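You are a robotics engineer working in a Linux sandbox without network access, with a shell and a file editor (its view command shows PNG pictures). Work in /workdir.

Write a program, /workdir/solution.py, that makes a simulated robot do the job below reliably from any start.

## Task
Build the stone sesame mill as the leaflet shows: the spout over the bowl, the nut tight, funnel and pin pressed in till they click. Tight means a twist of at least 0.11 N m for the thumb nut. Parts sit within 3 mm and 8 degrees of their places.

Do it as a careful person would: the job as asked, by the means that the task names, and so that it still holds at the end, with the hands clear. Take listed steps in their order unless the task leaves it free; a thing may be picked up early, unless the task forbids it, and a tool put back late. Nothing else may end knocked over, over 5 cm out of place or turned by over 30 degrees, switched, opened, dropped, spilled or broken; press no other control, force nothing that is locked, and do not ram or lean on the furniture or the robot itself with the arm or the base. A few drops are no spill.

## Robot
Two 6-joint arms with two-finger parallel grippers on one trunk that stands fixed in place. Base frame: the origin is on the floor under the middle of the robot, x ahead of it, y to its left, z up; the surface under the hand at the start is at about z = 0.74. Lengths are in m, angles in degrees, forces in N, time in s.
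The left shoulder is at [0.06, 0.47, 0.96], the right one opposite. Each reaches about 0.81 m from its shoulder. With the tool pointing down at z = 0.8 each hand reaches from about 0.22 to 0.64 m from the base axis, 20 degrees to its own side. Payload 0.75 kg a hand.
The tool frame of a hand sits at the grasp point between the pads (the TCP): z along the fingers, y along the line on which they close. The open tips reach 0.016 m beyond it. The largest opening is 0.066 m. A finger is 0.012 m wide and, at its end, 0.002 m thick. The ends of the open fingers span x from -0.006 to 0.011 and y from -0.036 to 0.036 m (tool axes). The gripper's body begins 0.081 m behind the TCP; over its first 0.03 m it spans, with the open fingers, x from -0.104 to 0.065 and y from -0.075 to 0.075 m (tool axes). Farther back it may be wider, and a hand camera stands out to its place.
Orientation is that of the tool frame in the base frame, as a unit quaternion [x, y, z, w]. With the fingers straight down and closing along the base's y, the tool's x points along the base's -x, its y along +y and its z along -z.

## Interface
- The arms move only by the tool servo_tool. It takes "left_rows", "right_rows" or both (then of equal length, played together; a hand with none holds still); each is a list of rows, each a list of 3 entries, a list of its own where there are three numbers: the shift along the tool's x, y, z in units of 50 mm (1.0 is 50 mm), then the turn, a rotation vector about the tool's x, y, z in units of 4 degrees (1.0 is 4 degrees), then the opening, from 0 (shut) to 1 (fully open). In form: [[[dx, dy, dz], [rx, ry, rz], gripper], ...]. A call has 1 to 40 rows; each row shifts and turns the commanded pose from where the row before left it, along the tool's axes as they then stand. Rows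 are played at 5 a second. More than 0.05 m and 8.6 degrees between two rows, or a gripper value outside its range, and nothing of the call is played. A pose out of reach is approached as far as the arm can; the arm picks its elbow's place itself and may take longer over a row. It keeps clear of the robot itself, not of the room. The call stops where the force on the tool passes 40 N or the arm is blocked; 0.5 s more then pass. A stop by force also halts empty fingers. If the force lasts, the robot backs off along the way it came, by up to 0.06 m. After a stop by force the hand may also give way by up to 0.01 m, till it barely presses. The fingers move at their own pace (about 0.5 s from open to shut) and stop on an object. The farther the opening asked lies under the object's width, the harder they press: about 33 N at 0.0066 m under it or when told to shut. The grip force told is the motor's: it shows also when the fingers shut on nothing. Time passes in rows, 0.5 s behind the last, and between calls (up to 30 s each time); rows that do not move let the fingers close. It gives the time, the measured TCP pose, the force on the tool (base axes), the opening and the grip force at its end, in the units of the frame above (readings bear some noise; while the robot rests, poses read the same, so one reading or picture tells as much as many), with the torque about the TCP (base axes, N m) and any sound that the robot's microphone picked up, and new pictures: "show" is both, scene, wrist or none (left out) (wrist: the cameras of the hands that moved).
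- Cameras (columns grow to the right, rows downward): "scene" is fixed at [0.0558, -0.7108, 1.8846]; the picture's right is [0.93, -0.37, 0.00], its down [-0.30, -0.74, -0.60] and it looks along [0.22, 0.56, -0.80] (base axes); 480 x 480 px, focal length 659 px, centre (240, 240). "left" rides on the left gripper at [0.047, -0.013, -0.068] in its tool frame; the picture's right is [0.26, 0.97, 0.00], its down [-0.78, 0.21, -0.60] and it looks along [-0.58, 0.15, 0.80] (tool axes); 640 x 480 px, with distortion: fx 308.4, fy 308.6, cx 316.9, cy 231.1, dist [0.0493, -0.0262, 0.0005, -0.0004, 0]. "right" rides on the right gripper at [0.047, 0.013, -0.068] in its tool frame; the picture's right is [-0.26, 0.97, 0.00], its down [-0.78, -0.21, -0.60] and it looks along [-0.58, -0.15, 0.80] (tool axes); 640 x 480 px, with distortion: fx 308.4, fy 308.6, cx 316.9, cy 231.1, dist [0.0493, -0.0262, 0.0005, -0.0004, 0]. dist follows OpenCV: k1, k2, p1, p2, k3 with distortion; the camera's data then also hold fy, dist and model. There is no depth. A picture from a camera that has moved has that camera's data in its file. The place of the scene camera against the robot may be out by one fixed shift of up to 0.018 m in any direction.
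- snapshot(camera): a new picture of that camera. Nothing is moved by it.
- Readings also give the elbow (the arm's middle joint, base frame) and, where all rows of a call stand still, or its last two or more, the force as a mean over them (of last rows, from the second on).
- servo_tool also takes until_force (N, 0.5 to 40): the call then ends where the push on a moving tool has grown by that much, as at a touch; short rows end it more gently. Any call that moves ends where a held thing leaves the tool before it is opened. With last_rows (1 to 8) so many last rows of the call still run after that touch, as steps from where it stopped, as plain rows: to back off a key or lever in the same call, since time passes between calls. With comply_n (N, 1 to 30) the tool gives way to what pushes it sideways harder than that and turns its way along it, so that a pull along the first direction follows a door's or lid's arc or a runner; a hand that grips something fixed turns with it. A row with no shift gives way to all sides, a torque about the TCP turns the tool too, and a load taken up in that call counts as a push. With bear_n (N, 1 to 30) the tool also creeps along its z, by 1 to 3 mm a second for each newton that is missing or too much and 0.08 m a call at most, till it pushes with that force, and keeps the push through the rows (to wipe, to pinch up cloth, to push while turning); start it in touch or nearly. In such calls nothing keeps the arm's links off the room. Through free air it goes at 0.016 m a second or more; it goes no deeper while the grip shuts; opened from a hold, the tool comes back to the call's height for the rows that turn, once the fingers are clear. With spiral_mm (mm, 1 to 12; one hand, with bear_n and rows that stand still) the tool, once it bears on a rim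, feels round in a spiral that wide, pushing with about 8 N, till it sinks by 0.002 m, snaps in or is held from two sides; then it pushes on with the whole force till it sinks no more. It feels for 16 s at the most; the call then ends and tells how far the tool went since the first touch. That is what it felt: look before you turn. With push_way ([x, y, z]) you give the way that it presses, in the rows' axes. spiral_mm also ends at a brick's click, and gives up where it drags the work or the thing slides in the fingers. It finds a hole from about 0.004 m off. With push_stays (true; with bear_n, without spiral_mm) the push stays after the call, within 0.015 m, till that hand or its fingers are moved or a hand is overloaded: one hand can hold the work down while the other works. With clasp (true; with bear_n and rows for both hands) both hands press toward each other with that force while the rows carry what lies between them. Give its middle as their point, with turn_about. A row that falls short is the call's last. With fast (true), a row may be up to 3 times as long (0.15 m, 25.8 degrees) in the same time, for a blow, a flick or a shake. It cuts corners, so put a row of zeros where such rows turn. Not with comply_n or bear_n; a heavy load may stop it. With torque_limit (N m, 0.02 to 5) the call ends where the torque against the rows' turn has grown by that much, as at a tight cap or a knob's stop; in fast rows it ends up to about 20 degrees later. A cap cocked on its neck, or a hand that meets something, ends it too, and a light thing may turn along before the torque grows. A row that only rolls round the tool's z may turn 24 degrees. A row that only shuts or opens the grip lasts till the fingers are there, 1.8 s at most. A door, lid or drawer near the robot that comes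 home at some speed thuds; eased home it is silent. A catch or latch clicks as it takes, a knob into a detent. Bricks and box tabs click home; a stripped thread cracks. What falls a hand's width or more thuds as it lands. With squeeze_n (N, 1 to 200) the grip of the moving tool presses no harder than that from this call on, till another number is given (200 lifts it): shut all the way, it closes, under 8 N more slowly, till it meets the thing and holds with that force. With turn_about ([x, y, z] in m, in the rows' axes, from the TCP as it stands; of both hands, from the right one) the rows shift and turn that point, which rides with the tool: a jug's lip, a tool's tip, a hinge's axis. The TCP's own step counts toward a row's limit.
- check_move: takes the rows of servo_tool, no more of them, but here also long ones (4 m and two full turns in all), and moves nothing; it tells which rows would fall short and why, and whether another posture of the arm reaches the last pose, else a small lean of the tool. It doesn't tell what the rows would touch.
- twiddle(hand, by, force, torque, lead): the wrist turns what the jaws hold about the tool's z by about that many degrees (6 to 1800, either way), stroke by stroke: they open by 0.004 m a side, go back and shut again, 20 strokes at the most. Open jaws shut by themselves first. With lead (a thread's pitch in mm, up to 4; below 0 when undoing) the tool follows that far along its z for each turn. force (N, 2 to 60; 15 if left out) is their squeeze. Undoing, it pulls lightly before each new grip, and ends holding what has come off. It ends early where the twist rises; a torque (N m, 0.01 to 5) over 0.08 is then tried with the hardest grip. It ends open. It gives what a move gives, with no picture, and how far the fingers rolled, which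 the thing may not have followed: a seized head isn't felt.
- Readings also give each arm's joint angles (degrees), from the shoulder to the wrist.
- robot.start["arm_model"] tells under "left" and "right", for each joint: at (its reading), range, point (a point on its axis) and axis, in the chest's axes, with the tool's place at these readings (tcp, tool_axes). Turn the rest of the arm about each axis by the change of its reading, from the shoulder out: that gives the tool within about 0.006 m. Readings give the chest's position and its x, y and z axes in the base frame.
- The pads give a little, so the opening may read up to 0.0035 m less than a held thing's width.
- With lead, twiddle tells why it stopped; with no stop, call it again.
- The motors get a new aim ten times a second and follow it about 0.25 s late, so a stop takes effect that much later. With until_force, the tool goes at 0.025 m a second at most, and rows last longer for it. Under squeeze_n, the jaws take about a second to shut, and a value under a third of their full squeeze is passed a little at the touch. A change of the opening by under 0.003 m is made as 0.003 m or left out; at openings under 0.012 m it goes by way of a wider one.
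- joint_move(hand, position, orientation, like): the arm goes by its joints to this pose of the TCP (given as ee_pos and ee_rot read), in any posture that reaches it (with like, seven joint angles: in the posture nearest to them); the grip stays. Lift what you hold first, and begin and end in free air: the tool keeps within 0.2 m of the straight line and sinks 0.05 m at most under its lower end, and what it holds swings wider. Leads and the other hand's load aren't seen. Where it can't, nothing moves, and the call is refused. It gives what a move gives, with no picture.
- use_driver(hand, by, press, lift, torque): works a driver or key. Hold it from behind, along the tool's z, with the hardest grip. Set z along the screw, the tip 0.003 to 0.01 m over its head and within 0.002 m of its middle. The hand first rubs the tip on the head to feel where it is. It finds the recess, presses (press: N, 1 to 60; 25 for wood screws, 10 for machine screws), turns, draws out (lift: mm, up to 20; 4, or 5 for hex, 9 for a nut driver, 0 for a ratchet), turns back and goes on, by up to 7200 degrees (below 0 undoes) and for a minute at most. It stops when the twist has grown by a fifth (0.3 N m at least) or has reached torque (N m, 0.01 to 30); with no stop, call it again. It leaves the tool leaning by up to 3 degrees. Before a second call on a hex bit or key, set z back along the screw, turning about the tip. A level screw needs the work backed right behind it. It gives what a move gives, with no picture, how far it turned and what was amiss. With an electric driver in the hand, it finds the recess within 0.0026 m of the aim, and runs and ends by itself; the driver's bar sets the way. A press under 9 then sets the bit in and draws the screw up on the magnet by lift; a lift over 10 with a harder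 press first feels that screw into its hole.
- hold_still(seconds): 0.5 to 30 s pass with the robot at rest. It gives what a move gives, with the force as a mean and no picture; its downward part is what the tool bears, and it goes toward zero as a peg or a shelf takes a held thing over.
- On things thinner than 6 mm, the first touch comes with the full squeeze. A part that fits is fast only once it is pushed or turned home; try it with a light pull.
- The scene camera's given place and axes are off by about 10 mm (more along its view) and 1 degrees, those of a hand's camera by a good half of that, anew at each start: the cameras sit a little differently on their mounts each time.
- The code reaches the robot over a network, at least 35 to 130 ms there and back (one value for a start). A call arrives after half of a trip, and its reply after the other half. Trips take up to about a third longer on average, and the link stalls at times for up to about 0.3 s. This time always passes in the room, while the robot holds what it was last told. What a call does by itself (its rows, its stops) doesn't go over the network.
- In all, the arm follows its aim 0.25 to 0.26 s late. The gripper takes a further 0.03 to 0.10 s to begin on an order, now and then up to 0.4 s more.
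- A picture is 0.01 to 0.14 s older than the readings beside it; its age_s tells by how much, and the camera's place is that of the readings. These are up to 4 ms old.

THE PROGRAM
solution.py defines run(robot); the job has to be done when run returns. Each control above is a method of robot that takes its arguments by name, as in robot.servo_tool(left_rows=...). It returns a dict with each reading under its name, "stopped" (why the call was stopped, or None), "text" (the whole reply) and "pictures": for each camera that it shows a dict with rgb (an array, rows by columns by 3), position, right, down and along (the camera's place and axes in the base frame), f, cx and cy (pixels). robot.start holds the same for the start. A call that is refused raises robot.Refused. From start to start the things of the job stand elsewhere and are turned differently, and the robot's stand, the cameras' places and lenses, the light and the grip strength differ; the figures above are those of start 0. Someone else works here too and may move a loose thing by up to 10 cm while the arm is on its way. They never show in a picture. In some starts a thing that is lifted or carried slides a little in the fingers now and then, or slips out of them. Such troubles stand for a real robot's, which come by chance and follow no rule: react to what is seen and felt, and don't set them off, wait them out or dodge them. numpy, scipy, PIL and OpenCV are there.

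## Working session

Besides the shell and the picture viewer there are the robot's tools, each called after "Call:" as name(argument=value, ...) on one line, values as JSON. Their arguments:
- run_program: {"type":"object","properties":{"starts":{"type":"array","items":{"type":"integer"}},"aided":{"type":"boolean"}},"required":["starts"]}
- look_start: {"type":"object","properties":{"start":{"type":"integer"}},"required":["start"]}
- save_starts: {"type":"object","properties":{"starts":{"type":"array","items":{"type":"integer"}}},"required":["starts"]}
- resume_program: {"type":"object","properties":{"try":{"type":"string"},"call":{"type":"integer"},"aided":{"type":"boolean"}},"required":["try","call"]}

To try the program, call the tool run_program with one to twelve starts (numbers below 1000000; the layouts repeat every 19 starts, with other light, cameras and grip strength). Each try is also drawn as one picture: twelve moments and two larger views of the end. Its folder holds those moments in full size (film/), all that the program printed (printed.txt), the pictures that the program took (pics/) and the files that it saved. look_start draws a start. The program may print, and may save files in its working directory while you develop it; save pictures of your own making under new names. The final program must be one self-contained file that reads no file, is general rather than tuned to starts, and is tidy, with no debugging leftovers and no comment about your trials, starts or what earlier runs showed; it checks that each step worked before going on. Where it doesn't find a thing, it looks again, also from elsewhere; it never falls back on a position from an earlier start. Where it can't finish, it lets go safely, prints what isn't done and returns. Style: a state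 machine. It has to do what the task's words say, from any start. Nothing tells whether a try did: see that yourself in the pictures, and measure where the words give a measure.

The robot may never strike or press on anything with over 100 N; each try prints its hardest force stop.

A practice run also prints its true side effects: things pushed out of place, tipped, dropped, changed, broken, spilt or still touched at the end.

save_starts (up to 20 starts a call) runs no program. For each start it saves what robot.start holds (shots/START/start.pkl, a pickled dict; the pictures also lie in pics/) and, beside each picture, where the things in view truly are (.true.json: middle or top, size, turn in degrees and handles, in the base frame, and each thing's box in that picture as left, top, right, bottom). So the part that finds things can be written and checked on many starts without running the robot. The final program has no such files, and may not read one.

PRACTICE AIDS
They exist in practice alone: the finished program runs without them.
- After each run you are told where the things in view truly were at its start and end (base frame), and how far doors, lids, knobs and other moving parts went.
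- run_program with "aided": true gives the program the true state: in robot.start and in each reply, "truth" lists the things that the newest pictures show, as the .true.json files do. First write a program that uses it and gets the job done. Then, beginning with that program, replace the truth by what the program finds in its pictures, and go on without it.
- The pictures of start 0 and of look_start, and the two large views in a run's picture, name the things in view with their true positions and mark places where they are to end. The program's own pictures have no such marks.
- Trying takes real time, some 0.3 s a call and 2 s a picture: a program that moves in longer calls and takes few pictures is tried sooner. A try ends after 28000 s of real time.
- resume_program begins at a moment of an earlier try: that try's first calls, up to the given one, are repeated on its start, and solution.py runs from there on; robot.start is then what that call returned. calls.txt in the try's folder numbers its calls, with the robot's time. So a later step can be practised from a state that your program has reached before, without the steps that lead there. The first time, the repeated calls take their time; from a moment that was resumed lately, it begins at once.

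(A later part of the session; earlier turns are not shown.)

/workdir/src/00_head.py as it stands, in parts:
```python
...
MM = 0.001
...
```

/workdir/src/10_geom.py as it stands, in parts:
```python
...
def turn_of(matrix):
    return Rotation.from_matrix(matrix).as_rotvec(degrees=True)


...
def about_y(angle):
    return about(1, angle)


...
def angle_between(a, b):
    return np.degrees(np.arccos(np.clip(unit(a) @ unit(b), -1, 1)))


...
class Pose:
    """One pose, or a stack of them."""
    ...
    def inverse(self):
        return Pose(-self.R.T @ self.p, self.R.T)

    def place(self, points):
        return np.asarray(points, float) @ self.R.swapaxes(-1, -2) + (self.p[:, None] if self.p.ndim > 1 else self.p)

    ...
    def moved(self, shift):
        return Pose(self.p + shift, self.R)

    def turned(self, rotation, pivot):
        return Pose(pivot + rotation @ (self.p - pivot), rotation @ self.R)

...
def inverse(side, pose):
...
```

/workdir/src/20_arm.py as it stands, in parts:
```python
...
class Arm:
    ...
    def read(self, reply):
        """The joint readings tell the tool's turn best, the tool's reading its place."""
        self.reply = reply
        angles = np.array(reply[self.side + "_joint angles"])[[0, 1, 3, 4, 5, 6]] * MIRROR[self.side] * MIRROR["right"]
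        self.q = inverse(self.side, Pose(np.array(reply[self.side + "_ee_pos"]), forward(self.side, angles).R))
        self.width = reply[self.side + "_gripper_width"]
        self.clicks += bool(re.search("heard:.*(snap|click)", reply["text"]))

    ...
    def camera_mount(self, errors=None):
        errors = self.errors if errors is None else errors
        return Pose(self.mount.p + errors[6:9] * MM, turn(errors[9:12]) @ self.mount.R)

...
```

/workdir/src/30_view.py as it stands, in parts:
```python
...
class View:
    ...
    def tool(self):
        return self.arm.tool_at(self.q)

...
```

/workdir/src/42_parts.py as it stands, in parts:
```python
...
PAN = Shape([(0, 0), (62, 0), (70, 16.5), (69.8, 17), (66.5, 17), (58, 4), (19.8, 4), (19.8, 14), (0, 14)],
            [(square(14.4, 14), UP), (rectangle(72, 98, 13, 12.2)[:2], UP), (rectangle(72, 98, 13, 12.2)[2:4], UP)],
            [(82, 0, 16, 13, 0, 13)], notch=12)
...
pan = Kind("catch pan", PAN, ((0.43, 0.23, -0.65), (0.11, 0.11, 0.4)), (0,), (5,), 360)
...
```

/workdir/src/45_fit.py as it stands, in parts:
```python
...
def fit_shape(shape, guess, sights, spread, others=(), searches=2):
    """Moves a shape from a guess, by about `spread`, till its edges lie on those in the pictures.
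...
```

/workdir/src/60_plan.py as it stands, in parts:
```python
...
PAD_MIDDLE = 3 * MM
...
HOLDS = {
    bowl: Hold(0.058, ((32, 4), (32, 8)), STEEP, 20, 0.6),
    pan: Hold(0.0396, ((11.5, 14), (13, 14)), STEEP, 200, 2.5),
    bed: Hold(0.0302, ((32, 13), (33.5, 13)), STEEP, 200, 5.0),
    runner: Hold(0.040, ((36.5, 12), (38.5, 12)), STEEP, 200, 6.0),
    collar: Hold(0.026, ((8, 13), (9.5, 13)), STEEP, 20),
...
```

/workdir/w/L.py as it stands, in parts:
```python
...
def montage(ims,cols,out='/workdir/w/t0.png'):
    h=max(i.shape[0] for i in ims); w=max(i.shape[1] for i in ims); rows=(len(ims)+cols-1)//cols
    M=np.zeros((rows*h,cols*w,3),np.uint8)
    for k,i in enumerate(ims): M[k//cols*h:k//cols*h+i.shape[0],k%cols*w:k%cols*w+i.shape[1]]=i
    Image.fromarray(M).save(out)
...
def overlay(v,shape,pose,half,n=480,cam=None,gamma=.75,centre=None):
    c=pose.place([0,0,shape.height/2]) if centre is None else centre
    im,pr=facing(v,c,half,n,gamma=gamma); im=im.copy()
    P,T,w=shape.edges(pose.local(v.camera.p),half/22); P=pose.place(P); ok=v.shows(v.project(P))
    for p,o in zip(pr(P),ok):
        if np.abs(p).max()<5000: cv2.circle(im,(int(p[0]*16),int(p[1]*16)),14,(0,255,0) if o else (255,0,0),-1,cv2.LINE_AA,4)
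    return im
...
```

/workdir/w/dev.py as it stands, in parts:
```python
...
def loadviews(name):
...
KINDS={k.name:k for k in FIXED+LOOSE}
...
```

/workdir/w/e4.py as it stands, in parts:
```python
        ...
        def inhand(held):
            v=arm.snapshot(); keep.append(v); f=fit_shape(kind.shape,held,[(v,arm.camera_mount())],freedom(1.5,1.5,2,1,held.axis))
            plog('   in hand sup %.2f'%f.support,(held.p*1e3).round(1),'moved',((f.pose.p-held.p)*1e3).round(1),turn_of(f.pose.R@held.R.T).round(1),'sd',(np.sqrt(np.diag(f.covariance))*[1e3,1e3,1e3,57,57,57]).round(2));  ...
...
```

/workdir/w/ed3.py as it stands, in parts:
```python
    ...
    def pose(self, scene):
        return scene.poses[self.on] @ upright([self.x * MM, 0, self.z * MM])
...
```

```bash
cd /workdir; sed -n 268,288p src/80_build.py; grep -n "def finger_corners" -A14 src/*.py; grep -n "def leaning" -A6 src/*.py; cat w/s3.py; grep -n "in hand\|TROUBLE\|swivel" runs/034_start72/log.txt | head -30
```

```text
        dumpviews('survey.pkl', self.arms, views + close, points=marks)  # DEV
        if not all(convincing(self.refit(base, [view], freedom(1, 1, 0.2, 0.5))) for view in close):
            raise Trouble("the base isn't where it was")
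        scene.map_clutter(marks)
        finder = Finder(views, {})
        for kind in FIXED[1:] + LOOSE:
            finder.boards = scene.boards
            for pose in finder.find(kind, scene.room_for(kind))[:1]:
                scene.poses[kind] = squared(kind, pose)
            plog('   find', kind.name, finder.log, TRUTH.get(TN.get(kind), {}).get('centre'))  # DEV
        return State.CHOOSE

    def find_mill(self):
        close = self.find_base(self.overview())
        fit = self.refit(base, close, freedom(2, 1, 0.2, 1), 2)
        if not convincing(fit):
            raise Trouble("the base isn't found")
        self.shift_mill(base, fit.pose)
        self.mill_moved = False
        return State.CHOOSE

src/30_view.py:8:def finger_corners(width, depths):
src/30_view.py-9-    """Corners of both fingers' cross-sections at the given tool z (mm): finger, depth, corner, xyz."""
src/30_view.py-10-    x0, x1, y0, y1 = (np.interp(-depths, -FINGER[:, 0], column) for column in FINGER[:, 1:].T)
src/30_view.py-11-    corners = [(x0, y0), (x1, y0), (x0, y1), (x1 - 0.1 * (y1 - y0), y1)]
src/30_view.py-12-    one = np.stack([np.c_[x, y, depths] for x, y in corners], 1) * MM + [0, width / 2, 0]
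src/30_view.py-13-    return np.stack([one, one * [1, -1, 1]])
src/30_view.py-14-
src/30_view.py-15-
src/30_view.py-16-class View:
src/30_view.py-17-    """A hand camera's picture with the lens distortion removed, and where it was taken."""
src/30_view.py-18-
src/30_view.py-19-    def __init__(self, arm, picture):
src/30_view.py-20-        self.arm, self.width = arm, arm.width
src/30_view.py-21-        self.K = np.array([[picture["f"], 0, picture["cx"] - 0.5], [0, picture["fy"], picture["cy"] - 0.5], [0, 0, 1]])
src/30_view.py-22-        maps = cv2.initUndistortRectifyMap(self.K, np.array(picture["dist"]), None, self.K,
src/10_geom.py:92:def leaning(heading, lean):
src/10_geom.py-93-    """Tool axes whose fingers lean from straight down toward a heading, the camera behind them."""
src/10_geom.py-94-    return about_z(heading) @ about_y(180.0 - lean)
src/10_geom.py-95-
src/10_geom.py-96-
src/10_geom.py-97-# ---------------------------------------------------------------- arm kinematics
src/10_geom.py-98-# Joint vectors: waist, upper arm from upright, elbow bend, forearm roll, wrist pitch, wrist roll.
import glob,re,sys,numpy as np
for f in sorted(sum([glob.glob(f'runs/{n}_start*/log.txt') for n in sys.argv[1:]],[])):
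    st=''; out=[]
    for l in open(f):
        if re.match(r'[A-Z_]{3,} ',l) and not l.startswith('TROUBLE'): st=l.split(' n ')[0]
        if 'left the tool' in l and 'call' in l: out.append('DROP@'+st)
        if 'has left the fingers' in l and l.startswith('TROUBLE'): out.append('LEFT@'+st)
        m=re.match(r'\s+in hand sup ([\d.]+)/([\d.]+) .* wide \[(.*?)\] \[(.*?)\]',l)
        if m:
            a,b=float(m[1]),float(m[2]); d=np.array(m[3].split(),float); t=np.array(m[4].split(),float)
            if b>a+.08 and b>.3: out.append('slide@%s %s %.0f° (%.2f>%.2f)'%(st,d,t[1],b,a))
            elif b<.3: out.append('low@%s %.2f/%.2f'%(st,a,b))
    if out: print(f[5:16],' | '.join(out[:9]))
35:   in hand sup 0.37/0.38 [ 2.2 -0.  36.3] moved [-0.2  0.1 -0.5] [-0.1 -0.4  0. ] wide [-0.3  0.  -0.5] [ 0.  -0.6  0. ] w 53.2
36:   swivelled sup 0.41 [-0.4  0.  -0.5] [-0.1 -0.6 -0.1]
39:   in hand sup 0.37/0.34 [ 2.2 -0.  36.3] moved [-0.2  0.2 -0.7] [-0.1 -0.4 -0. ] wide [-0.2  0.2 -0.7] [-0.3 -0.4 -0. ] w 53.2
40:   swivelled sup 0.38 [-0.1 -0.1 -0.5] [ 0.3 -0.3  0.1]
68:   in hand sup 0.69/0.70 [11.1  0.  24.9] moved [-0.4 -0.3  0. ] [-0.3  0.2 -0.1] wide [-0.9 -0.2  1.1] [-1.4 -0.1 -2. ] w 39.1
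71:   in hand sup 0.25/0.29 [11.1  0.  24.9] moved [0.1 0.7 1.2] [-0.9  2.5 -0.1] wide [-0.6  1.   1.6] [-0.7  2.8 -0.2] w 39.0
72:   swivelled sup 0.29 [-0.6  1.   1.6] [-0.7  2.8 -0.2]
73:TROUBLE the catch pan has slid in the fingers
77:TROUBLE the left arm was stopped: stopped in row 13 (left hand): the held thing left the tool; the commanded pose is now the measured one
84:TROUBLE the catch pan isn't found
89:TROUBLE the base isn't found
94:TROUBLE the base isn't found
99:TROUBLE the base isn't found
104:TROUBLE the base isn't found
109:TROUBLE the base isn't found
```

```bash
cd /workdir; cat w/L.py; cat w/dev.py; cat w/e6.py; cat w/mk.sh; cat w/tr.sh
```

```text
import glob,sys
for _f in sorted(glob.glob('/workdir/src/*.py'))+['/workdir/w/dev.py']: exec(compile(open(_f).read(),_f,'exec'))
from PIL import Image, ImageDraw
def montage(ims,cols,out='/workdir/w/t0.png'):
    h=max(i.shape[0] for i in ims); w=max(i.shape[1] for i in ims); rows=(len(ims)+cols-1)//cols
    M=np.zeros((rows*h,cols*w,3),np.uint8)
    for k,i in enumerate(ims): M[k//cols*h:k//cols*h+i.shape[0],k%cols*w:k%cols*w+i.shape[1]]=i
    Image.fromarray(M).save(out)
def facing(v,centre,half,n=400,up=UP,gamma=1.0):
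    "re-rendered picture looking straight at centre, world up on top; returns image and projector"
    c=v.camera; z=unit(np.array(centre)-c.p); x=unit(np.cross(z,up)); y=np.cross(z,x); R=np.c_[x,y,z]
    f=n/2/half*np.linalg.norm(np.array(centre)-c.p); K=np.array([[f,0,n/2],[0,f,n/2],[0,0,1]])
    H=v.K@c.R.T@R@np.linalg.inv(K)
    im=cv2.warpPerspective(v.rgb,H,(n,n),flags=cv2.WARP_INVERSE_MAP|cv2.INTER_CUBIC)
    if gamma!=1: im=(255*(im/255.)**gamma).astype(np.uint8)
    def pr(P):
        L=(np.asarray(P)-c.p)@R; return L[...,:2]/L[...,2:]*f+n/2
    return im,pr
NAME={'sesame bowl':'BOWL','catch pan':'PAN','furrowed millstone':'BED','runner stone':'RUNNER','brass collar':'COLLAR','thumb nut':'NUT','copper funnel':'FUNNEL','handle pin':'PIN','wooden grip':'GRIP','mill base':'BASE'}
def overlay(v,shape,pose,half,n=480,cam=None,gamma=.75,centre=None):
    c=pose.place([0,0,shape.height/2]) if centre is None else centre
    im,pr=facing(v,c,half,n,gamma=gamma); im=im.copy()
    P,T,w=shape.edges(pose.local(v.camera.p),half/22); P=pose.place(P); ok=v.shows(v.project(P))
    for p,o in zip(pr(P),ok):
        if np.abs(p).max()<5000: cv2.circle(im,(int(p[0]*16),int(p[1]*16)),14,(0,255,0) if o else (255,0,0),-1,cv2.LINE_AA,4)
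    return im
def sees(v,p,dmax=.35):
    L=v.camera.local(p); return L[2]>.03 and np.linalg.norm(L)<dmax and v.shows(v.pixels(L))
def tilt_of(pose): return angle_between(pose.axis,UP)
def truth_fit(n,t,V,dmax=.42):
    sh=globals()[NAME[n]]; c=np.array(t['centre'])
    if n=='catch pan': c=c-about_z(t['yaw'])[:,0]*.014
    vs=[v for v in V if sees(v,c,dmax)]; best=None
    for az in (range(0,360,30) if t['tilt']>3 else [0]):
        R=about_z(az)@about_y(t['tilt']) if t['tilt']>3 else about_z(t['yaw']); g=Pose(c-R[:,2]*sh.height/2,R)
        if not vs: return None,vs,None
        f=fit_shape(sh,g,in_room(vs),freedom(3,2,1,8 if t['tilt']>3 else 1,UP) if t['tilt']<=3 else freedom(3,2,4,10))
        if best is None or f.support>best.support: best=f
    return best,vs,(best.pose.place([0,0,sh.height/2])-c)*1e3
def truth_report(V,T):
    for n in NAME:
        if n in T and n not in('mill base','handle pin','copper funnel'):
            f,vs,d=truth_fit(n,T[n],V)
            if f: print('    %-20s'%n,T[n]['centre'],len(vs),'sup %.2f'%f.support,d.round(1))
SV={**{s:f'/workdir/w/sv{s}.pkl' for s in (0,1,5)},**{s:f'/workdir/runs/012_start{s}/v.pkl' for s in (2,3,4,6,7,8,9,10)}}
def tune(build,par,cases,keys=None,steps=(1,.5,.25),spread=None,rounds=2):
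    "cases: [pose, views]; coordinate ascent on support"
    spread=freedom(.6,.6,.4,.6) if spread is None else spread
    def ev(p,keep=False):
        sh=build(**p); s=0
        for c in cases:
            f=fit_shape(sh,c[0],in_room(c[1]),spread,searches=0); s+=f.support
            if keep: c[0]=f.pose
        return s/len(cases)
    ev(par,True); best=ev(par); print('start %.3f'%best)
    for st in steps:
        for r in range(rounds):
            for k in keys or par:
                for d in (st,-st):
                    while True:
                        p=dict(par); p[k]+=d; s=ev(p)
                        if s>best+.0005: par,best=p,s
                        else: break
            ev(par,True); best=ev(par)
        print('%.3f'%best,{k:round(v,2) for k,v in par.items()})
    return par
def picviews(run,arms,lo,hi):
    import json,os
    out=[]
    for f in glob.glob(f'/workdir/runs/{run}/pics/*.png'):
        n,side=os.path.basename(f)[:-4].split('_')
        if lo<=int(n)<=hi and side!='scene':
            d=json.load(open(f[:-4]+'.json')); d['rgb']=np.array(Image.open(f).convert('RGB')); d['position']=np.array(d['position'])
            a=arms[side]; a.width=.066; out.append((int(n),View(a,d)))
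    return [v for n,v in sorted(out,key=lambda e:e[0])]
import pickle, time, os, json
np.set_printoptions(precision=4, suppress=True, linewidth=170)
def plog(*a):
    with open('log.txt','a') as f: print(*a,file=f)
TRUTH={}
class Tap:
    "counts calls and keeps the truth"
    def __init__(s,robot):
        s.r=robot; s.start=robot.start; s.Refused=robot.Refused; s.n=0; s.note(robot.start); s.pics=[]
    def note(s,rep):
        for t in rep.get('truth',[]) or []: TRUTH[t['name']]=t
    def __getattr__(s,name):
        f=getattr(s.r,name)
        def call(**kw):
            if s.n>1500: raise RuntimeError('too many calls')
            rep=f(**kw); s.n+=1; s.note(rep)
            t=rep.get('text','')
            odd=[l for l in t.split('\n') if not l.startswith(('left_','right_','chest','time','taken')) and 'joints allow' not in l and 'stops so far' not in l]
            if odd or rep.get('stopped'): plog('   call',s.n,name,odd or rep.get('stopped'))
            return rep
        return call
def strip(arm):
    a=object.__new__(Arm); a.__dict__.update({k:v for k,v in arm.__dict__.items() if k not in('robot','reply')}); return a
def dumpviews(name,arms,views,**extra):
    A={a.side:{k:v for k,v in a.__dict__.items() if k not in('robot','reply','mount')}|{'mount':(a.mount.p,a.mount.R)} for a in arms}
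    V=[dict(side=v.arm.side,K=v.K,rgb=cv2.imencode('.png',v.rgb)[1],q=v.q,width=v.width) for v in views]
    pickle.dump(dict(arms=A,views=V,truth=dict(TRUTH),**extra),open(name,'wb'))
def loadviews(name):
    D=pickle.load(open(name,'rb')); arms={}
    for s,d in D['arms'].items():
        a=object.__new__(Arm); a.load=0; a.__dict__.update(d); a.mount=Pose(*d['mount']); arms[s]=a
    V=[]
    for d in D['views']:
        v=object.__new__(View); v.arm=arms[d['side']]; v.K=d['K']; v.rgb=cv2.imdecode(d['rgb'],1); v.q=d['q']; v.width=d['width']; V.append(v)
    return arms,V,D

T0=time.time(); KEEP=[]; HERE='/workdir/w/'
TN={bowl:'sesame bowl',pan:'catch pan',bed:'furrowed millstone',runner:'runner stone',collar:'brass collar',nut:'thumb nut',funnel:'copper funnel',pin:'handle pin',grip:'wooden grip'}
KINDS={k.name:k for k in FIXED+LOOSE}
def st(arm,tag): plog('     ',tag,'lag',(arm.lag*1e3).round(1),'dq',(arm.q-arm.goal).round(2),'F',arm.reply[arm.side+'_force'],'M',arm.reply[arm.side+'_moment'],'w %.1f'%(arm.width*1e3),'n',arm.robot.n)
def truth_rel(W,kinds):
    if 'truth' not in W.robot.start: return
    W.robot.snapshot(camera='scene')
    if 'mill base' not in TRUTH: plog('   no base in truth'); return
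    b=TRUTH['mill base']; B=upright(np.array(b['centre'])-about_z(b['yaw'])[:,0]*.035-[0,0,.086],b['yaw'])
    plog('   TRUTH base',b['centre'],b['yaw'],b['tilt'],*['| %s %s yaw %.0f tilt %d'%(n,(B.local(t['centre'])*1e3).round(0),wrapped(t['yaw']-b['yaw']),t['tilt']) for n,t in TRUTH.items() if n in [TN[k] for k in kinds]])
class Pk(pickle.Pickler):
    def persistent_id(s,o):
        if isinstance(o,Kind): return ('kind',o.name)
        if isinstance(o,Tap): return ('robot',)
        if isinstance(o,State): return ('state',o.name)
        if isinstance(o,type) and o.__name__ in ('Pose','Arm','Scene','Planner','Move','Builder','View','Fit'): return ('class',o.__name__)
class Un(pickle.Unpickler):
    robot=None
    def persistent_load(s,i): return KINDS[i[1]] if i[0]=='kind' else State[i[1]] if i[0]=='state' else s.robot if i[0]=='robot' else globals()[i[1]]
def light(W):
    for a in W.arms: a.reply={k:v for k,v in a.reply.items() if k!='pictures'}
def checkpoint(W,state):
    if state.name in ('CHOOSE','TIGHTEN','ENTER','PRESS','FINISH','RECOVER','PLAN'):
        light(W); os.makedirs('ck',exist_ok=True)
        import gzip
        with gzip.open('ck/%d_%s_%s.pkl'%(W.robot.n,state.name,W.kind.name.split()[0] if W.kind else ''),'wb',1) as f:
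            spots=W.scene.spots; W.scene.spots=None
            try: Pk(f).dump((W,state.name,W.robot.n))
            except Exception as e: plog('   no checkpoint',e)
            W.scene.spots=spots
def restore(path,robot=None):
    import gzip
    u=Un(gzip.open(path,'rb')); u.robot=robot; W,name,n=u.load(); W.scene.spots=area_spots(CELL,TABLE_TOP)
    if robot: robot.n=n
    if not hasattr(W,'arm'): W.arm=W.move.arm if W.move else W.arms[0]; W.tight=False; W.planner.whim=0; W.planner.random=np.random.default_rng(0)
    return W,State[name]
def dumpkeep(W):
    views=list({id(v):v for _,_,vs in KEEP for v in vs}.values())
    dumpviews('v.pkl',W.arms,views,keep=[(k.name,(p.p,p.R),[[id(x) for x in views].index(id(v)) for v in vs]) for k,p,vs in KEEP])
def sideviews(W):
    kind,arm=W.kind,W.move.arm
    if kind not in (nut,funnel,pin,grip): return
    ob=W.partner(arm); sg=1 if ob.side=='right' else -1; vs=[]; part=arm.pose@W.move.held; W.scene.poses[kind]=part
    for tl in W.planner.vantages(ob,part.p,.2,[(10*sg,45),(-35*sg,45)]):
        W.go(ob,ob.joints_for(tl)); vs.append(ob.snapshot())
    W.park(ob); plog('   expected off',((part.p-W.move.goal.p)*1e3).round(1))
    W.refit(kind,vs,freedom(1.5,1.5,1,1),1); W.refit(SEATS[kind].on,vs,freedom(1,1,.2,.5),1)
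def devrun(robot):
    robot=Tap(robot); path=open(HERE+'resume.txt').read().strip()
    W,state=restore(path,robot) if path else (Builder(robot),State.SURVEY)
    try: W.run(state)
    except Exception as e:
        import traceback; plog('CRASH',traceback.format_exc()); print('CRASH',repr(e))
    finally: dumpkeep(W)
run=devrun
#!/bin/bash
cat "$@" > /workdir/solution.py
#!/bin/bash
# troubles of a run, with the state in which each came
for d in runs/$1_start*; do echo "== $d $(grep -c '' $d/log.txt) lines; last: $(grep -E '^[A-Z_]+ ' $d/log.txt | tail -1)"; awk '/^[A-Z_]+ .*n [0-9]+ t/{s=$0} /^TROUBLE/{print "   " s " :: " substr($0,9,110)}' $d/log.txt | head -${2:-8}; [ -s $d/printed.txt ] && head -c 600 $d/printed.txt; done
```

```bash
cd /workdir; export OMP_NUM_THREADS=1; cat > w/t24.py <<'E'
exec(open('/workdir/w/L.py').read())
arms,V,D=loadviews('runs/034_start72/v.pkl')
ks=[k for k in D['keep'] if k[0]==pan.name and len(k[2])==1]
for k in ks: print(k[2],V[k[2][0]].width)
ks=[k for k in ks if V[k[2][0]].width<.045]
v0=V[ks[0][2][0]]; taken=v0.tool.inverse()@Pose(*ks[0][1]); v=V[ks[1][2][0]]; arm=v.arm
def fit_from(guess, slide, tip, searches):
    spread = np.diag(np.r_[np.array([slide, 0.8, slide]) * MM, np.radians([0.8, tip, 0.8])])
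    return fit_shape(PAN, guess, [(v, arm.camera_mount())], np.c_[spread, np.r_[0, 0, 0, 0.04 * guess.axis]], (), searches)
res=[]
t=time.time()
for dx in (-8,-4,0,4,8):
  for dz in (-4,0,4,8):
    for a in (-8,0,8):
      g=taken.turned(about_y(a),np.array([PAD_MIDDLE,0,.012])).moved(np.array([dx,0,dz])*MM)
      f=fit_from(g,4,9,2); res.append((f.support,f.count,dx,dz,a,((f.pose.p-taken.p)*1e3).round(1),turn_of(f.pose.R@taken.R.T).round(1),f.pose))
print(time.time()-t)
res.sort(key=lambda r:-r[0])
for r in res[:14]: print('%.2f'%r[0],*r[1:-1])
print(taken.axis)
montage([v0.rgb,v.rgb,overlay(v,PAN,v.tool@res[0][-1],.08)],3)
E
python w/t24.py
```

```text
[24] 0.051
[26] 0.0391
[27] 0.039
0.7406432628631592
0.49 86 8 -4 0 [ 5.1 -1.1  2.3] [-2.1  2.9 -7.6]
0.43 85 0 4 8 [ 4.7 -0.9  3.4] [ 2.5  2.4 -2.4]
0.42 83 4 -4 8 [ 4.8 -0.8  3.2] [ 3.5  2.5 -1.2]
0.37 81 4 0 8 [ 5.  -1.   2.6] [ 2.4  2.6 -1.6]
0.33 97 4 8 0 [ 1.9 -0.8  8.8] [ 0.3  1.6 -3.2]
0.33 97 0 8 0 [3.  0.2 7.8] [ 0.7  1.5 -3.6]
0.31 80 4 4 8 [ 5.2 -1.   2.2] [ 2.1  2.6 -1.4]
0.31 97 0 4 0 [ 1.6 -0.5  9.1] [ 0.7  1.9 -3. ]
0.31 95 0 8 8 [ 1.6 -0.7  9. ] [ 2.   2.1 -1.1]
0.28 80 8 0 8 [ 5.3 -0.9  1.9] [ 0.8  2.7 -2.1]
0.28 77 -4 4 0 [-1.3  0.5  2.6] [-0.6  2.9  0.4]
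0.28 76 0 0 8 [0.  1.2 1.5] [-0.6  2.4 -0.2]
0.28 94 8 4 0 [10.5 -0.9  3.7] [ 1.1 -1.   0.1]
0.28 82 4 -4 0 [ 5.2 -0.9  2. ] [-1.   2.7 -3.8]
[-0.6461 -0.0031 -0.7633]
```

View /workdir/w/t0.png

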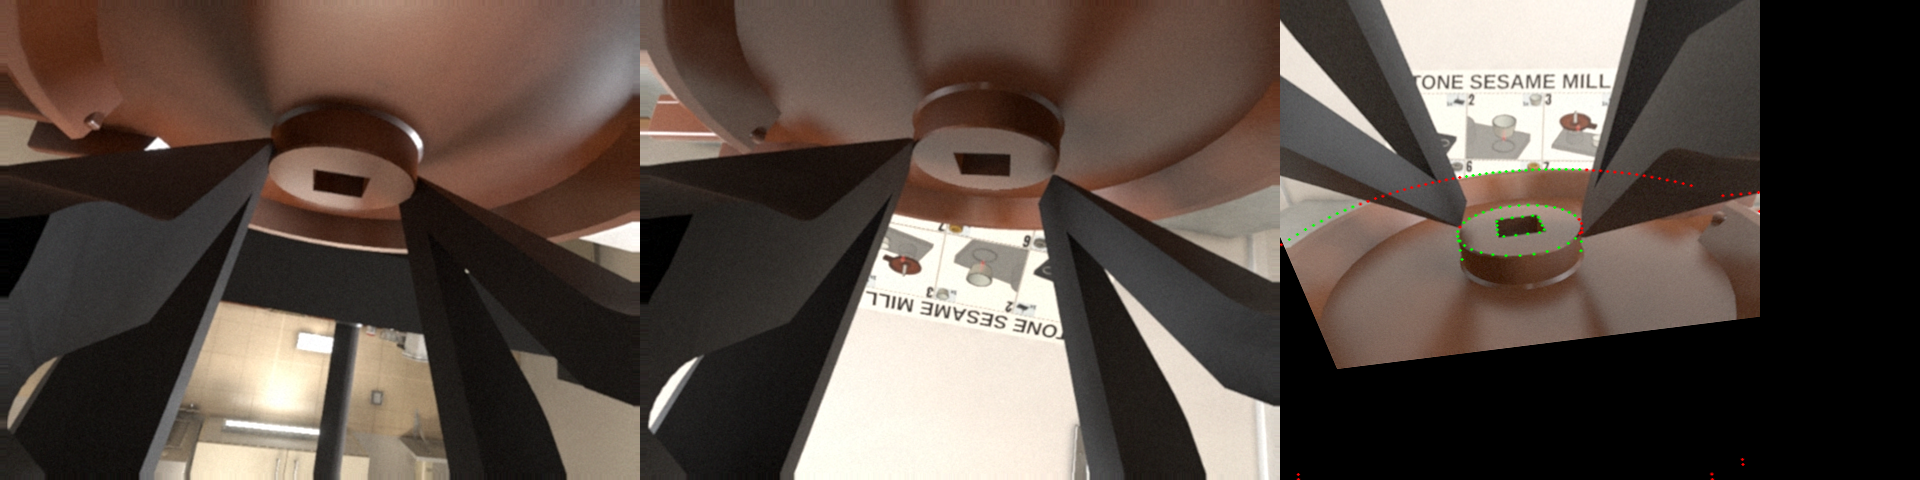

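```bash
cd /workdir; export OMP_NUM_THREADS=1; cat > w/t25.py <<'E'
exec(open('/workdir/w/L.py').read())
import re
def belief(fit): return fit.support*min(fit.count/25,1)
rows=[]
for d in sorted(glob.glob('runs/03[034]_start*')+glob.glob('runs/029_start*')):
    if not os.path.exists(d+'/v.pkl'): continue
    arms,V,D=loadviews(d+'/v.pkl'); K=D['keep']
    prev=None
    for i,k in enumerate(K):
        kind=KINDS[k[0]]
        if len(k[2])!=1 or kind not in HOLDS: continue
        v=V[k[2][0]]
        if not (4*MM<v.width<HOLDS[kind].width+2*MM): continue
        p=K[i-1]; 
        # previous estimate of the same part in the hand
        j=i-1
        while j>=0 and K[j][0]!=k[0]: j-=1
        p=K[j]; pv=V[p[2][0]]
        if pv.arm is not v.arm: continue
        taken=pv.tool.inverse()@Pose(*p[1])
        if np.linalg.norm(taken.p)>.07: continue
        if pv.width>v.width+3*MM: taken=taken.moved([0,-taken.place([0,0,kind.shape.height*.6])[1],0])
        arm=v.arm
        def fit_from(guess, slide, tip, searches, spin=2.3):
            spread = np.diag(np.r_[np.array([slide, 0.8, slide]) * MM, np.radians([0.8, tip, 0.8])])
            return fit_shape(kind.shape, guess, [(v, arm.camera_mount())], np.c_[spread, np.r_[0, 0, 0, np.radians(spin) * guess.axis]], (), searches)
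        a,b=fit_from(taken,.8,1.5,1),fit_from(taken,4,9,2)
        down=-v.tool.R[2]
        gs=[taken.turned(about_y(angle), np.array([PAD_MIDDLE, 0, 0.012])).moved(s*MM*down) for angle in range(-75, 76, 15) for s in ((0,3,6,9) if abs(angle)<20 else (0,))]
        c=max([b]+[fit_from(g,4,9,2,4) for g in gs],key=belief)
        for r in range(2): c=max([c]+[fit_from(c.pose,s,t,1,sp) for s,t,sp in ((2,3,5),(1,2,3),(3,5,8))],key=belief)
        rows.append((kind.name,d[5:],a.support,a.count,belief(a),belief(b),belief(c),c.count,((c.pose.p-taken.p)*1e3).round(1),angle_between(c.pose.axis,taken.axis)))
pickle.dump(rows,open('w/inhand.pkl','wb'))
for name in [k.name for k in HOLDS]:
    R=[r for r in rows if r[0]==name]; A=np.array([r[2:7] for r in R])
    print(name,len(R),'count pct',np.percentile(A[:,1],[0,5,50]),'narrow',np.percentile(A[:,2],[0,5,50]).round(2),'gain',np.percentile(A[:,4]-A[:,2],[50,90]).round(2))
    for r in R:
        if r[6]-r[4]>.07 or r[4]<.3: print('    ',r[1],'%.2f n%d  %.2f %.2f %.2f n%d'%r[2:8],r[8],'%.0f'%r[9])
E
time python w/t25.py 2>&1 | cut -c1-130 | head -170
```

```text
bowl 103 count pct [156.  162.1 183. ] narrow [0.13 0.36 0.48] gain [0.02 0.05]
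     029_start19 0.40 n177  0.40 0.47 0.48 n173 [-0.9 -0.2  1.5] 2
     030_start44 0.13 n165  0.13 0.37 0.42 n166 [-4.2 -0.7 -1.4] 6
     033_start54 0.35 n224  0.35 0.40 0.43 n223 [ 0.3 -0.2 -0.1] 0
     033_start59 0.49 n203  0.49 0.56 0.56 n201 [-2.9  0.2 -0.9] 2
catch pan 96 count pct [63.  66.  93.5] narrow [0.24 0.34 0.51] gain [0.05 0.14]
     029_start19 0.42 n152  0.42 0.43 0.49 n165 [-2.3  0.5  1.8] 0
     029_start23 0.55 n90  0.55 0.66 0.67 n90 [-1.2  0.6  1.4] 0
     029_start32 0.56 n71  0.56 0.62 0.66 n71 [-0.2 -0.1  0.4] 0
     029_start33 0.53 n93  0.53 0.68 0.70 n102 [-2.1  0.6  1.8] 1
     029_start35 0.46 n77  0.46 0.48 0.55 n80 [-0.6  0.2  1.2] 0
     029_start36 0.47 n76  0.47 0.51 0.59 n80 [-1.4  0.4  1.4] 0
     030_start38 0.54 n71  0.54 0.64 0.64 n75 [-1.7  0.1  1.5] 1
     030_start39 0.39 n104  0.39 0.43 0.48 n103 [ 0.3 -0.1  0.1] 0
     030_start39 0.37 n159  0.37 0.37 0.53 n171 [-1.7  0.4  2.2] 0
     030_start40 0.51 n86  0.51 0.66 0.70 n104 [-1.6  0.5  1.9] 1
     030_start40 0.58 n92  0.58 0.65 0.67 n107 [-0.4  0.3  2. ] 2
     030_start41 0.60 n75  0.60 0.57 0.67 n75 [-1.4  0.4  1.4] 0
     030_start41 0.46 n75  0.46 0.51 0.54 n75 [-0.6  0.3  1.2] 0
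     030_start42 0.46 n126  0.46 0.49 0.57 n145 [-1.6  0.6  2. ] 1
     030_start44 0.58 n76  0.58 0.66 0.66 n77 [1.6 0.3 2.6] 1
     030_start45 0.48 n80  0.48 0.55 0.58 n77 [-0.3  0.5 -0.9] 1
     030_start45 0.49 n77  0.49 0.50 0.58 n83 [-1.2  0.4  2. ] 1
     030_start46 0.65 n75  0.65 0.80 0.81 n78 [-1.4 -0.4  2.5] 1
     033_start50 0.24 n117  0.24 0.46 0.56 n133 [1.2 0.4 5. ] 5
     033_start51 0.48 n97  0.48 0.56 0.56 n96 [-0.8 -0.3 -0.9] 1
     033_start54 0.37 n106  0.37 0.42 0.45 n105 [-0.4  0.1 -0.3] 1
     033_start55 0.46 n115  0.46 0.47 0.67 n121 [-2.   0.4  1.6] 0
     033_start57 0.57 n84  0.57 0.67 0.67 n84 [-2.1  0.1  1.8] 0
     033_start58 0.47 n119  0.47 0.48 0.56 n130 [-1.3  0.3  2.1] 1
     033_start59 0.31 n140  0.31 0.30 0.46 n155 [-1.2  0.3  2.1] 1
     033_start59 0.42 n106  0.42 0.44 0.54 n140 [-1.2  0.8  1.7] 1
     033_start62 0.52 n107  0.52 0.49 0.61 n115 [-2.   0.1  2.1] 0
     034_start70 0.50 n65  0.50 0.51 0.58 n66 [ 0.1 -0.   0. ] 0
     034_start71 0.48 n91  0.48 0.62 0.62 n101 [-1.9 -0.1  1.7] 0
     034_start72 0.24 n76  0.24 0.27 0.60 n84 [ 4.6 -1.   3.4] 5
     034_start74 0.52 n81  0.52 0.57 0.60 n96 [-1.8  0.1  1.7] 0
     034_start75 0.36 n153  0.36 0.39 0.44 n155 [-0.1 -0.3  0.2] 1
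     034_start76 0.45 n105  0.45 0.42 0.58 n110 [-2.3  0.2  2. ] 1
     034_start77 0.55 n112  0.55 0.52 0.62 n131 [-1.5 -0.1  2.4] 1
     034_start79 0.43 n111  0.43 0.46 0.59 n116 [-2.   0.5  1.8] 0
     034_start81 0.60 n67  0.60 0.65 0.67 n66 [ 0.4 -0.1 -0.9] 0
furrowed stone 94 count pct [ 83.   100.65 117.  ] narrow [0.4  0.46 0.59] gain [0.01 0.03]
runner stone 88 count pct [ 94. 103. 122.] narrow [0.15 0.45 0.59] gain [0.02 0.05]
     030_start42 0.54 n133  0.54 0.58 0.63 n131 [ 3.  -0.1  2.1] 2
     033_start62 0.15 n138  0.15 0.58 0.59 n140 [ 3.2 -0.6  3.9] 2
brass collar 87 count pct [46.  48.3 54. ] narrow [0.45 0.53 0.71] gain [0.02 0.05]
     029_start34 0.58 n59  0.58 0.73 0.74 n59 [-0.9  0.   0.6] 2
     034_start74 0.63 n52  0.63 0.75 0.77 n52 [-0.4 -0.3  0.1] 1
     034_start76 0.59 n54  0.59 0.69 0.69 n55 [-0.8 -0.6  0.9] 1
thumb nut 103 count pct [43. 47. 62.] narrow [0.12 0.43 0.65] gain [0.02 0.07]
     029_start25 0.63 n55  0.63 0.64 0.70 n54 [-1.5 -0.7  1.1] 1
     029_start36 0.31 n66  0.31 0.34 0.40 n66 [-0.5 -0.1 -2.2] 0
     030_start38 0.63 n61  0.63 0.71 0.72 n64 [-0.7  0.   0.7] 3
     030_start43 0.67 n57  0.67 0.79 0.79 n56 [-0.1  0.1  0.3] 0
     030_start43 0.80 n49  0.80 0.90 0.91 n49 [-1.5  0.2  1.3] 6
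     033_start50 0.62 n58  0.62 0.61 0.71 n57 [-1.7  0.6  0.9] 0
     033_start51 0.35 n67  0.35 0.45 0.46 n68 [ 0.8 -0.1 -3.6] 1
     033_start59 0.58 n57  0.58 0.63 0.67 n56 [-1.8  0.7  1.9] 2
     034_start70 0.30 n63  0.30 0.39 0.39 n66 [ 1.8  0.4 -2.1] 1
     034_start74 0.49 n61  0.49 0.58 0.58 n62 [ 0.4 -0.1 -2. ] 0
     034_start76 0.12 n63  0.12 0.67 0.69 n66 [ 2.8 -0.1  4.9] 0
funnel 90 count pct [45. 68. 79.] narrow [0.04 0.09 0.65] gain [0.02 0.11]
     030_start38 0.11 n53  0.11 0.13 0.22 n99 [ 45.   -1.1 -10.2] 83
     030_start39 0.41 n71  0.41 0.69 0.69 n73 [ 0.4  0.1 -3.1] 1
     030_start40 0.21 n81  0.21 0.22 0.28 n62 [-25.4   0.1 -28.2] 72
     030_start43 0.64 n116  0.64 0.64 0.71 n117 [ 0.8  0.1 -1.4] 0
     030_start43 0.22 n79  0.22 0.28 0.33 n57 [  9.    1.5 -10.3] 19
     030_start44 0.05 n95  0.05 0.06 0.30 n66 [-4.1 -0.8 13. ] 27
     030_start46 0.08 n72  0.08 0.14 0.49 n120 [11.8  0.4  5. ] 8
     030_start48 0.04 n59  0.04 0.05 0.15 n84 [-20.   -1.   15.2] 44
     033_start57 0.44 n67  0.44 0.61 0.64 n70 [-3.7 -0.1 -2.8] 7
     033_start57 0.06 n45  0.06 0.19 0.74 n112 [ -8.4   1.9 -41.1] 77
     033_start59 0.41 n90  0.41 0.46 0.48 n92 [ 0.  -0.2 -1. ] 1
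     033_start59 0.10 n79  0.10 0.17 0.24 n69 [-3.7  2.1  1.1] 7
     033_start62 0.13 n79  0.13 0.14 0.16 n76 [-2.8 -1.2  3.9] 0
     034_start73 0.08 n82  0.08 0.15 0.19 n74 [-15.7   0.9  14. ] 22
     034_start78 0.14 n85  0.14 0.24 0.28 n73 [ 5.3 -0.2  5.7] 13
     034_start81 0.11 n91  0.11 0.12 0.20 n77 [ 7.4 -0.2 -3.9] 14
handle pin 91 count pct [ 0. 17. 69.] narrow [0.   0.21 0.68] gain [0.03 0.13]
     029_start37 0.57 n71  0.57 0.71 0.78 n74 [-2.3 -2.4  9.9] 2
     030_start38 0.46 n16  0.29 0.33 0.33 n16 [-0.4 -0.7 -0.7] 2
     030_start43 0.67 n25  0.67 0.76 0.79 n26 [-1.9 -0.3  1.7] 2
     030_start43 0.65 n27  0.65 0.68 0.73 n27 [-0.2  1.  -2.3] 1
     030_start44 0.66 n64  0.66 0.70 0.74 n69 [ 0.3  0.3 -0.2] 2
     030_start47 0.51 n72  0.51 0.55 0.58 n63 [-1.8 -0.3  4. ] 4
     030_start48 0.62 n24  0.59 0.67 0.74 n26 [-1.6 -0.6  8.3] 6
     030_start48 0.39 n26  0.39 0.52 0.57 n26 [2.  0.5 0. ] 2
     033_start50 0.22 n65  0.22 0.26 0.34 n27 [-12.9  -0.6 -33.3] 58
     033_start57 0.00 n0  0.00 0.00 0.07 n12 [-6.7 -0.7 -7.4] 70
     033_start57 0.00 n0  0.00 0.00 0.09 n17 [-7.9 -0.4 -6.9] 75
     033_start58 0.13 n67  0.13 0.19 0.25 n33 [-13.1   1.2   2.3] 30
     033_start58 0.39 n18  0.28 0.29 0.68 n32 [ 9.3 -0.5  6.3] 45
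     033_start59 0.27 n74  0.27 0.26 0.48 n63 [-27.1  -0.8  34.1] 65
     033_start60 0.20 n78  0.20 0.23 0.51 n41 [-32.6  -2.   24.3] 81
     033_start62 0.48 n21  0.40 0.52 0.64 n24 [-1.8 -1.   2.7] 2
     033_start62 0.68 n23  0.63 0.65 0.76 n24 [ 2.5 -0.   2.7] 6
     034_start76 0.00 n0  0.00 0.00 0.26 n9 [-4.4 -0.5  6. ] 80
     034_start81 0.72 n43  0.72 0.86 0.86 n39 [-1.9 -1.3  1.5] 1
wooden grip 104 count pct [46. 48. 63.] narrow [0.32 0.44 0.53] gain [0.04 0.09]
     030_start38 0.53 n56  0.53 0.51 0.61 n54 [ 1.7  0.2 -3.4] 9
     030_start42 0.46 n46  0.46 0.54 0.57 n45 [-0.3  0.8  0.6] 3
     030_start45 0.49 n52  0.49 0.57 0.59 n52 [-0.9  0.1  0.4] 1
     030_start46 0.51 n55  0.51 0.52 0.59 n57 [ 1.7  0.  -0.2] 5
     030_start47 0.52 n53  0.52 0.56 0.63 n53 [-0.1 -0.2  0. ] 1
     030_start49 0.53 n51  0.53 0.57 0.63 n51 [ 2.3  0.6 -0.4] 5
     033_start57 0.51 n57  0.51 0.51 0.59 n53 [ 1.4  0.6 -3.4] 8
     033_start59 0.39 n62  0.39 0.45 0.53 n61 [ 0.5  0.2 -1.2] 5
     033_start59 0.45 n66  0.45 0.58 0.61 n62 [ 2.3  0.3 -3.9] 9
     033_start59 0.48 n65  0.48 0.55 0.56 n62 [ 2.6  0.8 -5.3] 14
     033_start59 0.57 n64  0.57 0.53 0.64 n63 [ 1.3  0.2 -2.8] 7
     033_start59 0.56 n65  0.56 0.56 0.63 n64 [ 1.5  0.2 -2.8] 9
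     033_start59 0.47 n68  0.47 0.52 0.54 n69 [ 0.6 -0.1 -3. ] 4
     033_start59 0.32 n70  0.32 0.45 0.58 n70 [ 3.6 -0.1 -4.6] 7
     033_start59 0.47 n70  0.47 0.47 0.59 n69 [ 1.   0.1 -5.5] 8
     033_start59 0.45 n63  0.45 0.45 0.55 n64 [ 0.1  1.6 -1.1] 3
     033_start59 0.49 n63  0.49 0.54 0.58 n63 [ 0.4  0.1 -0.6] 1
     033_start59 0.51 n68  0.51 0.47 0.59 n68 [ 1.1  1.3 -1.2] 3
     033_start59 0.54 n65  0.54 0.58 0.62 n86 [ 0.6  0.9 -3.1] 4
     033_start59 0.49 n66  0.49 0.51 0.58 n85 [ 0.7 -0.4 -3. ] 4
     034_start69 0.55 n52  0.55 0.53 0.63 n53 [ 1.8  0.9 -4.9] 3
     034_start70 0.46 n53  0.46 0.51 0.53 n50 [ 0.4  0.  -1.9] 5
     034_start73 0.48 n57  0.48 0.45 0.59 n57 [-0.1 -0.4  0.3] 2
     034_start77 0.57 n48  0.57 0.59 0.65 n49 [-0.2 -0.1  0.3] 0
     034_start81 0.44 n54  0.44 0.49 0.54 n54 [-0.5 -0.5  0.3] 1
real	5m6.935s
user	5m1.450s
sys	0m2.486s
```

```bash
cd /workdir; export OMP_NUM_THREADS=1; cat > w/t26.py <<'E'
exec(open('/workdir/w/L.py').read())
ims=[]
for run in ('034_start76','034_start79'):
    arms,V,D=loadviews(f'runs/{run}/v.pkl'); K=[k for k in D['keep'] if k[0]==pan.name]
    i=[n for n,k in enumerate(K) if len(k[2])==1 and V[k[2][0]].width<.042][0]
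    a,b=V[K[i-1][2][0]],V[K[i][2][0]]
    crop=lambda v: cv2.resize(v.rgb[60:280,200:490],None,fx=2,fy=2,interpolation=cv2.INTER_CUBIC)
    ims+=[crop(a),crop(b),crop(a)//2+crop(b)//2]
montage(ims,3)
E
python w/t26.py; sed -n 1,7p src/30_view.py
```

```text
# ---------------------------------------------------------------- pictures

# Cross-sections of one finger in mm: tool z, least and greatest x, inner and outer y from the pad's face.
FINGER = np.array([[16.5, -2.5, 9, 0, 2.5], [0, -7, 13.5, 0.5, 10], [-20, -13, 19.5, 2, 22],
                   [-40, -19, 26, 3, 42], [-50, -22, 31, 4, 52], [-62, -26, 30, 5, 52]])
```

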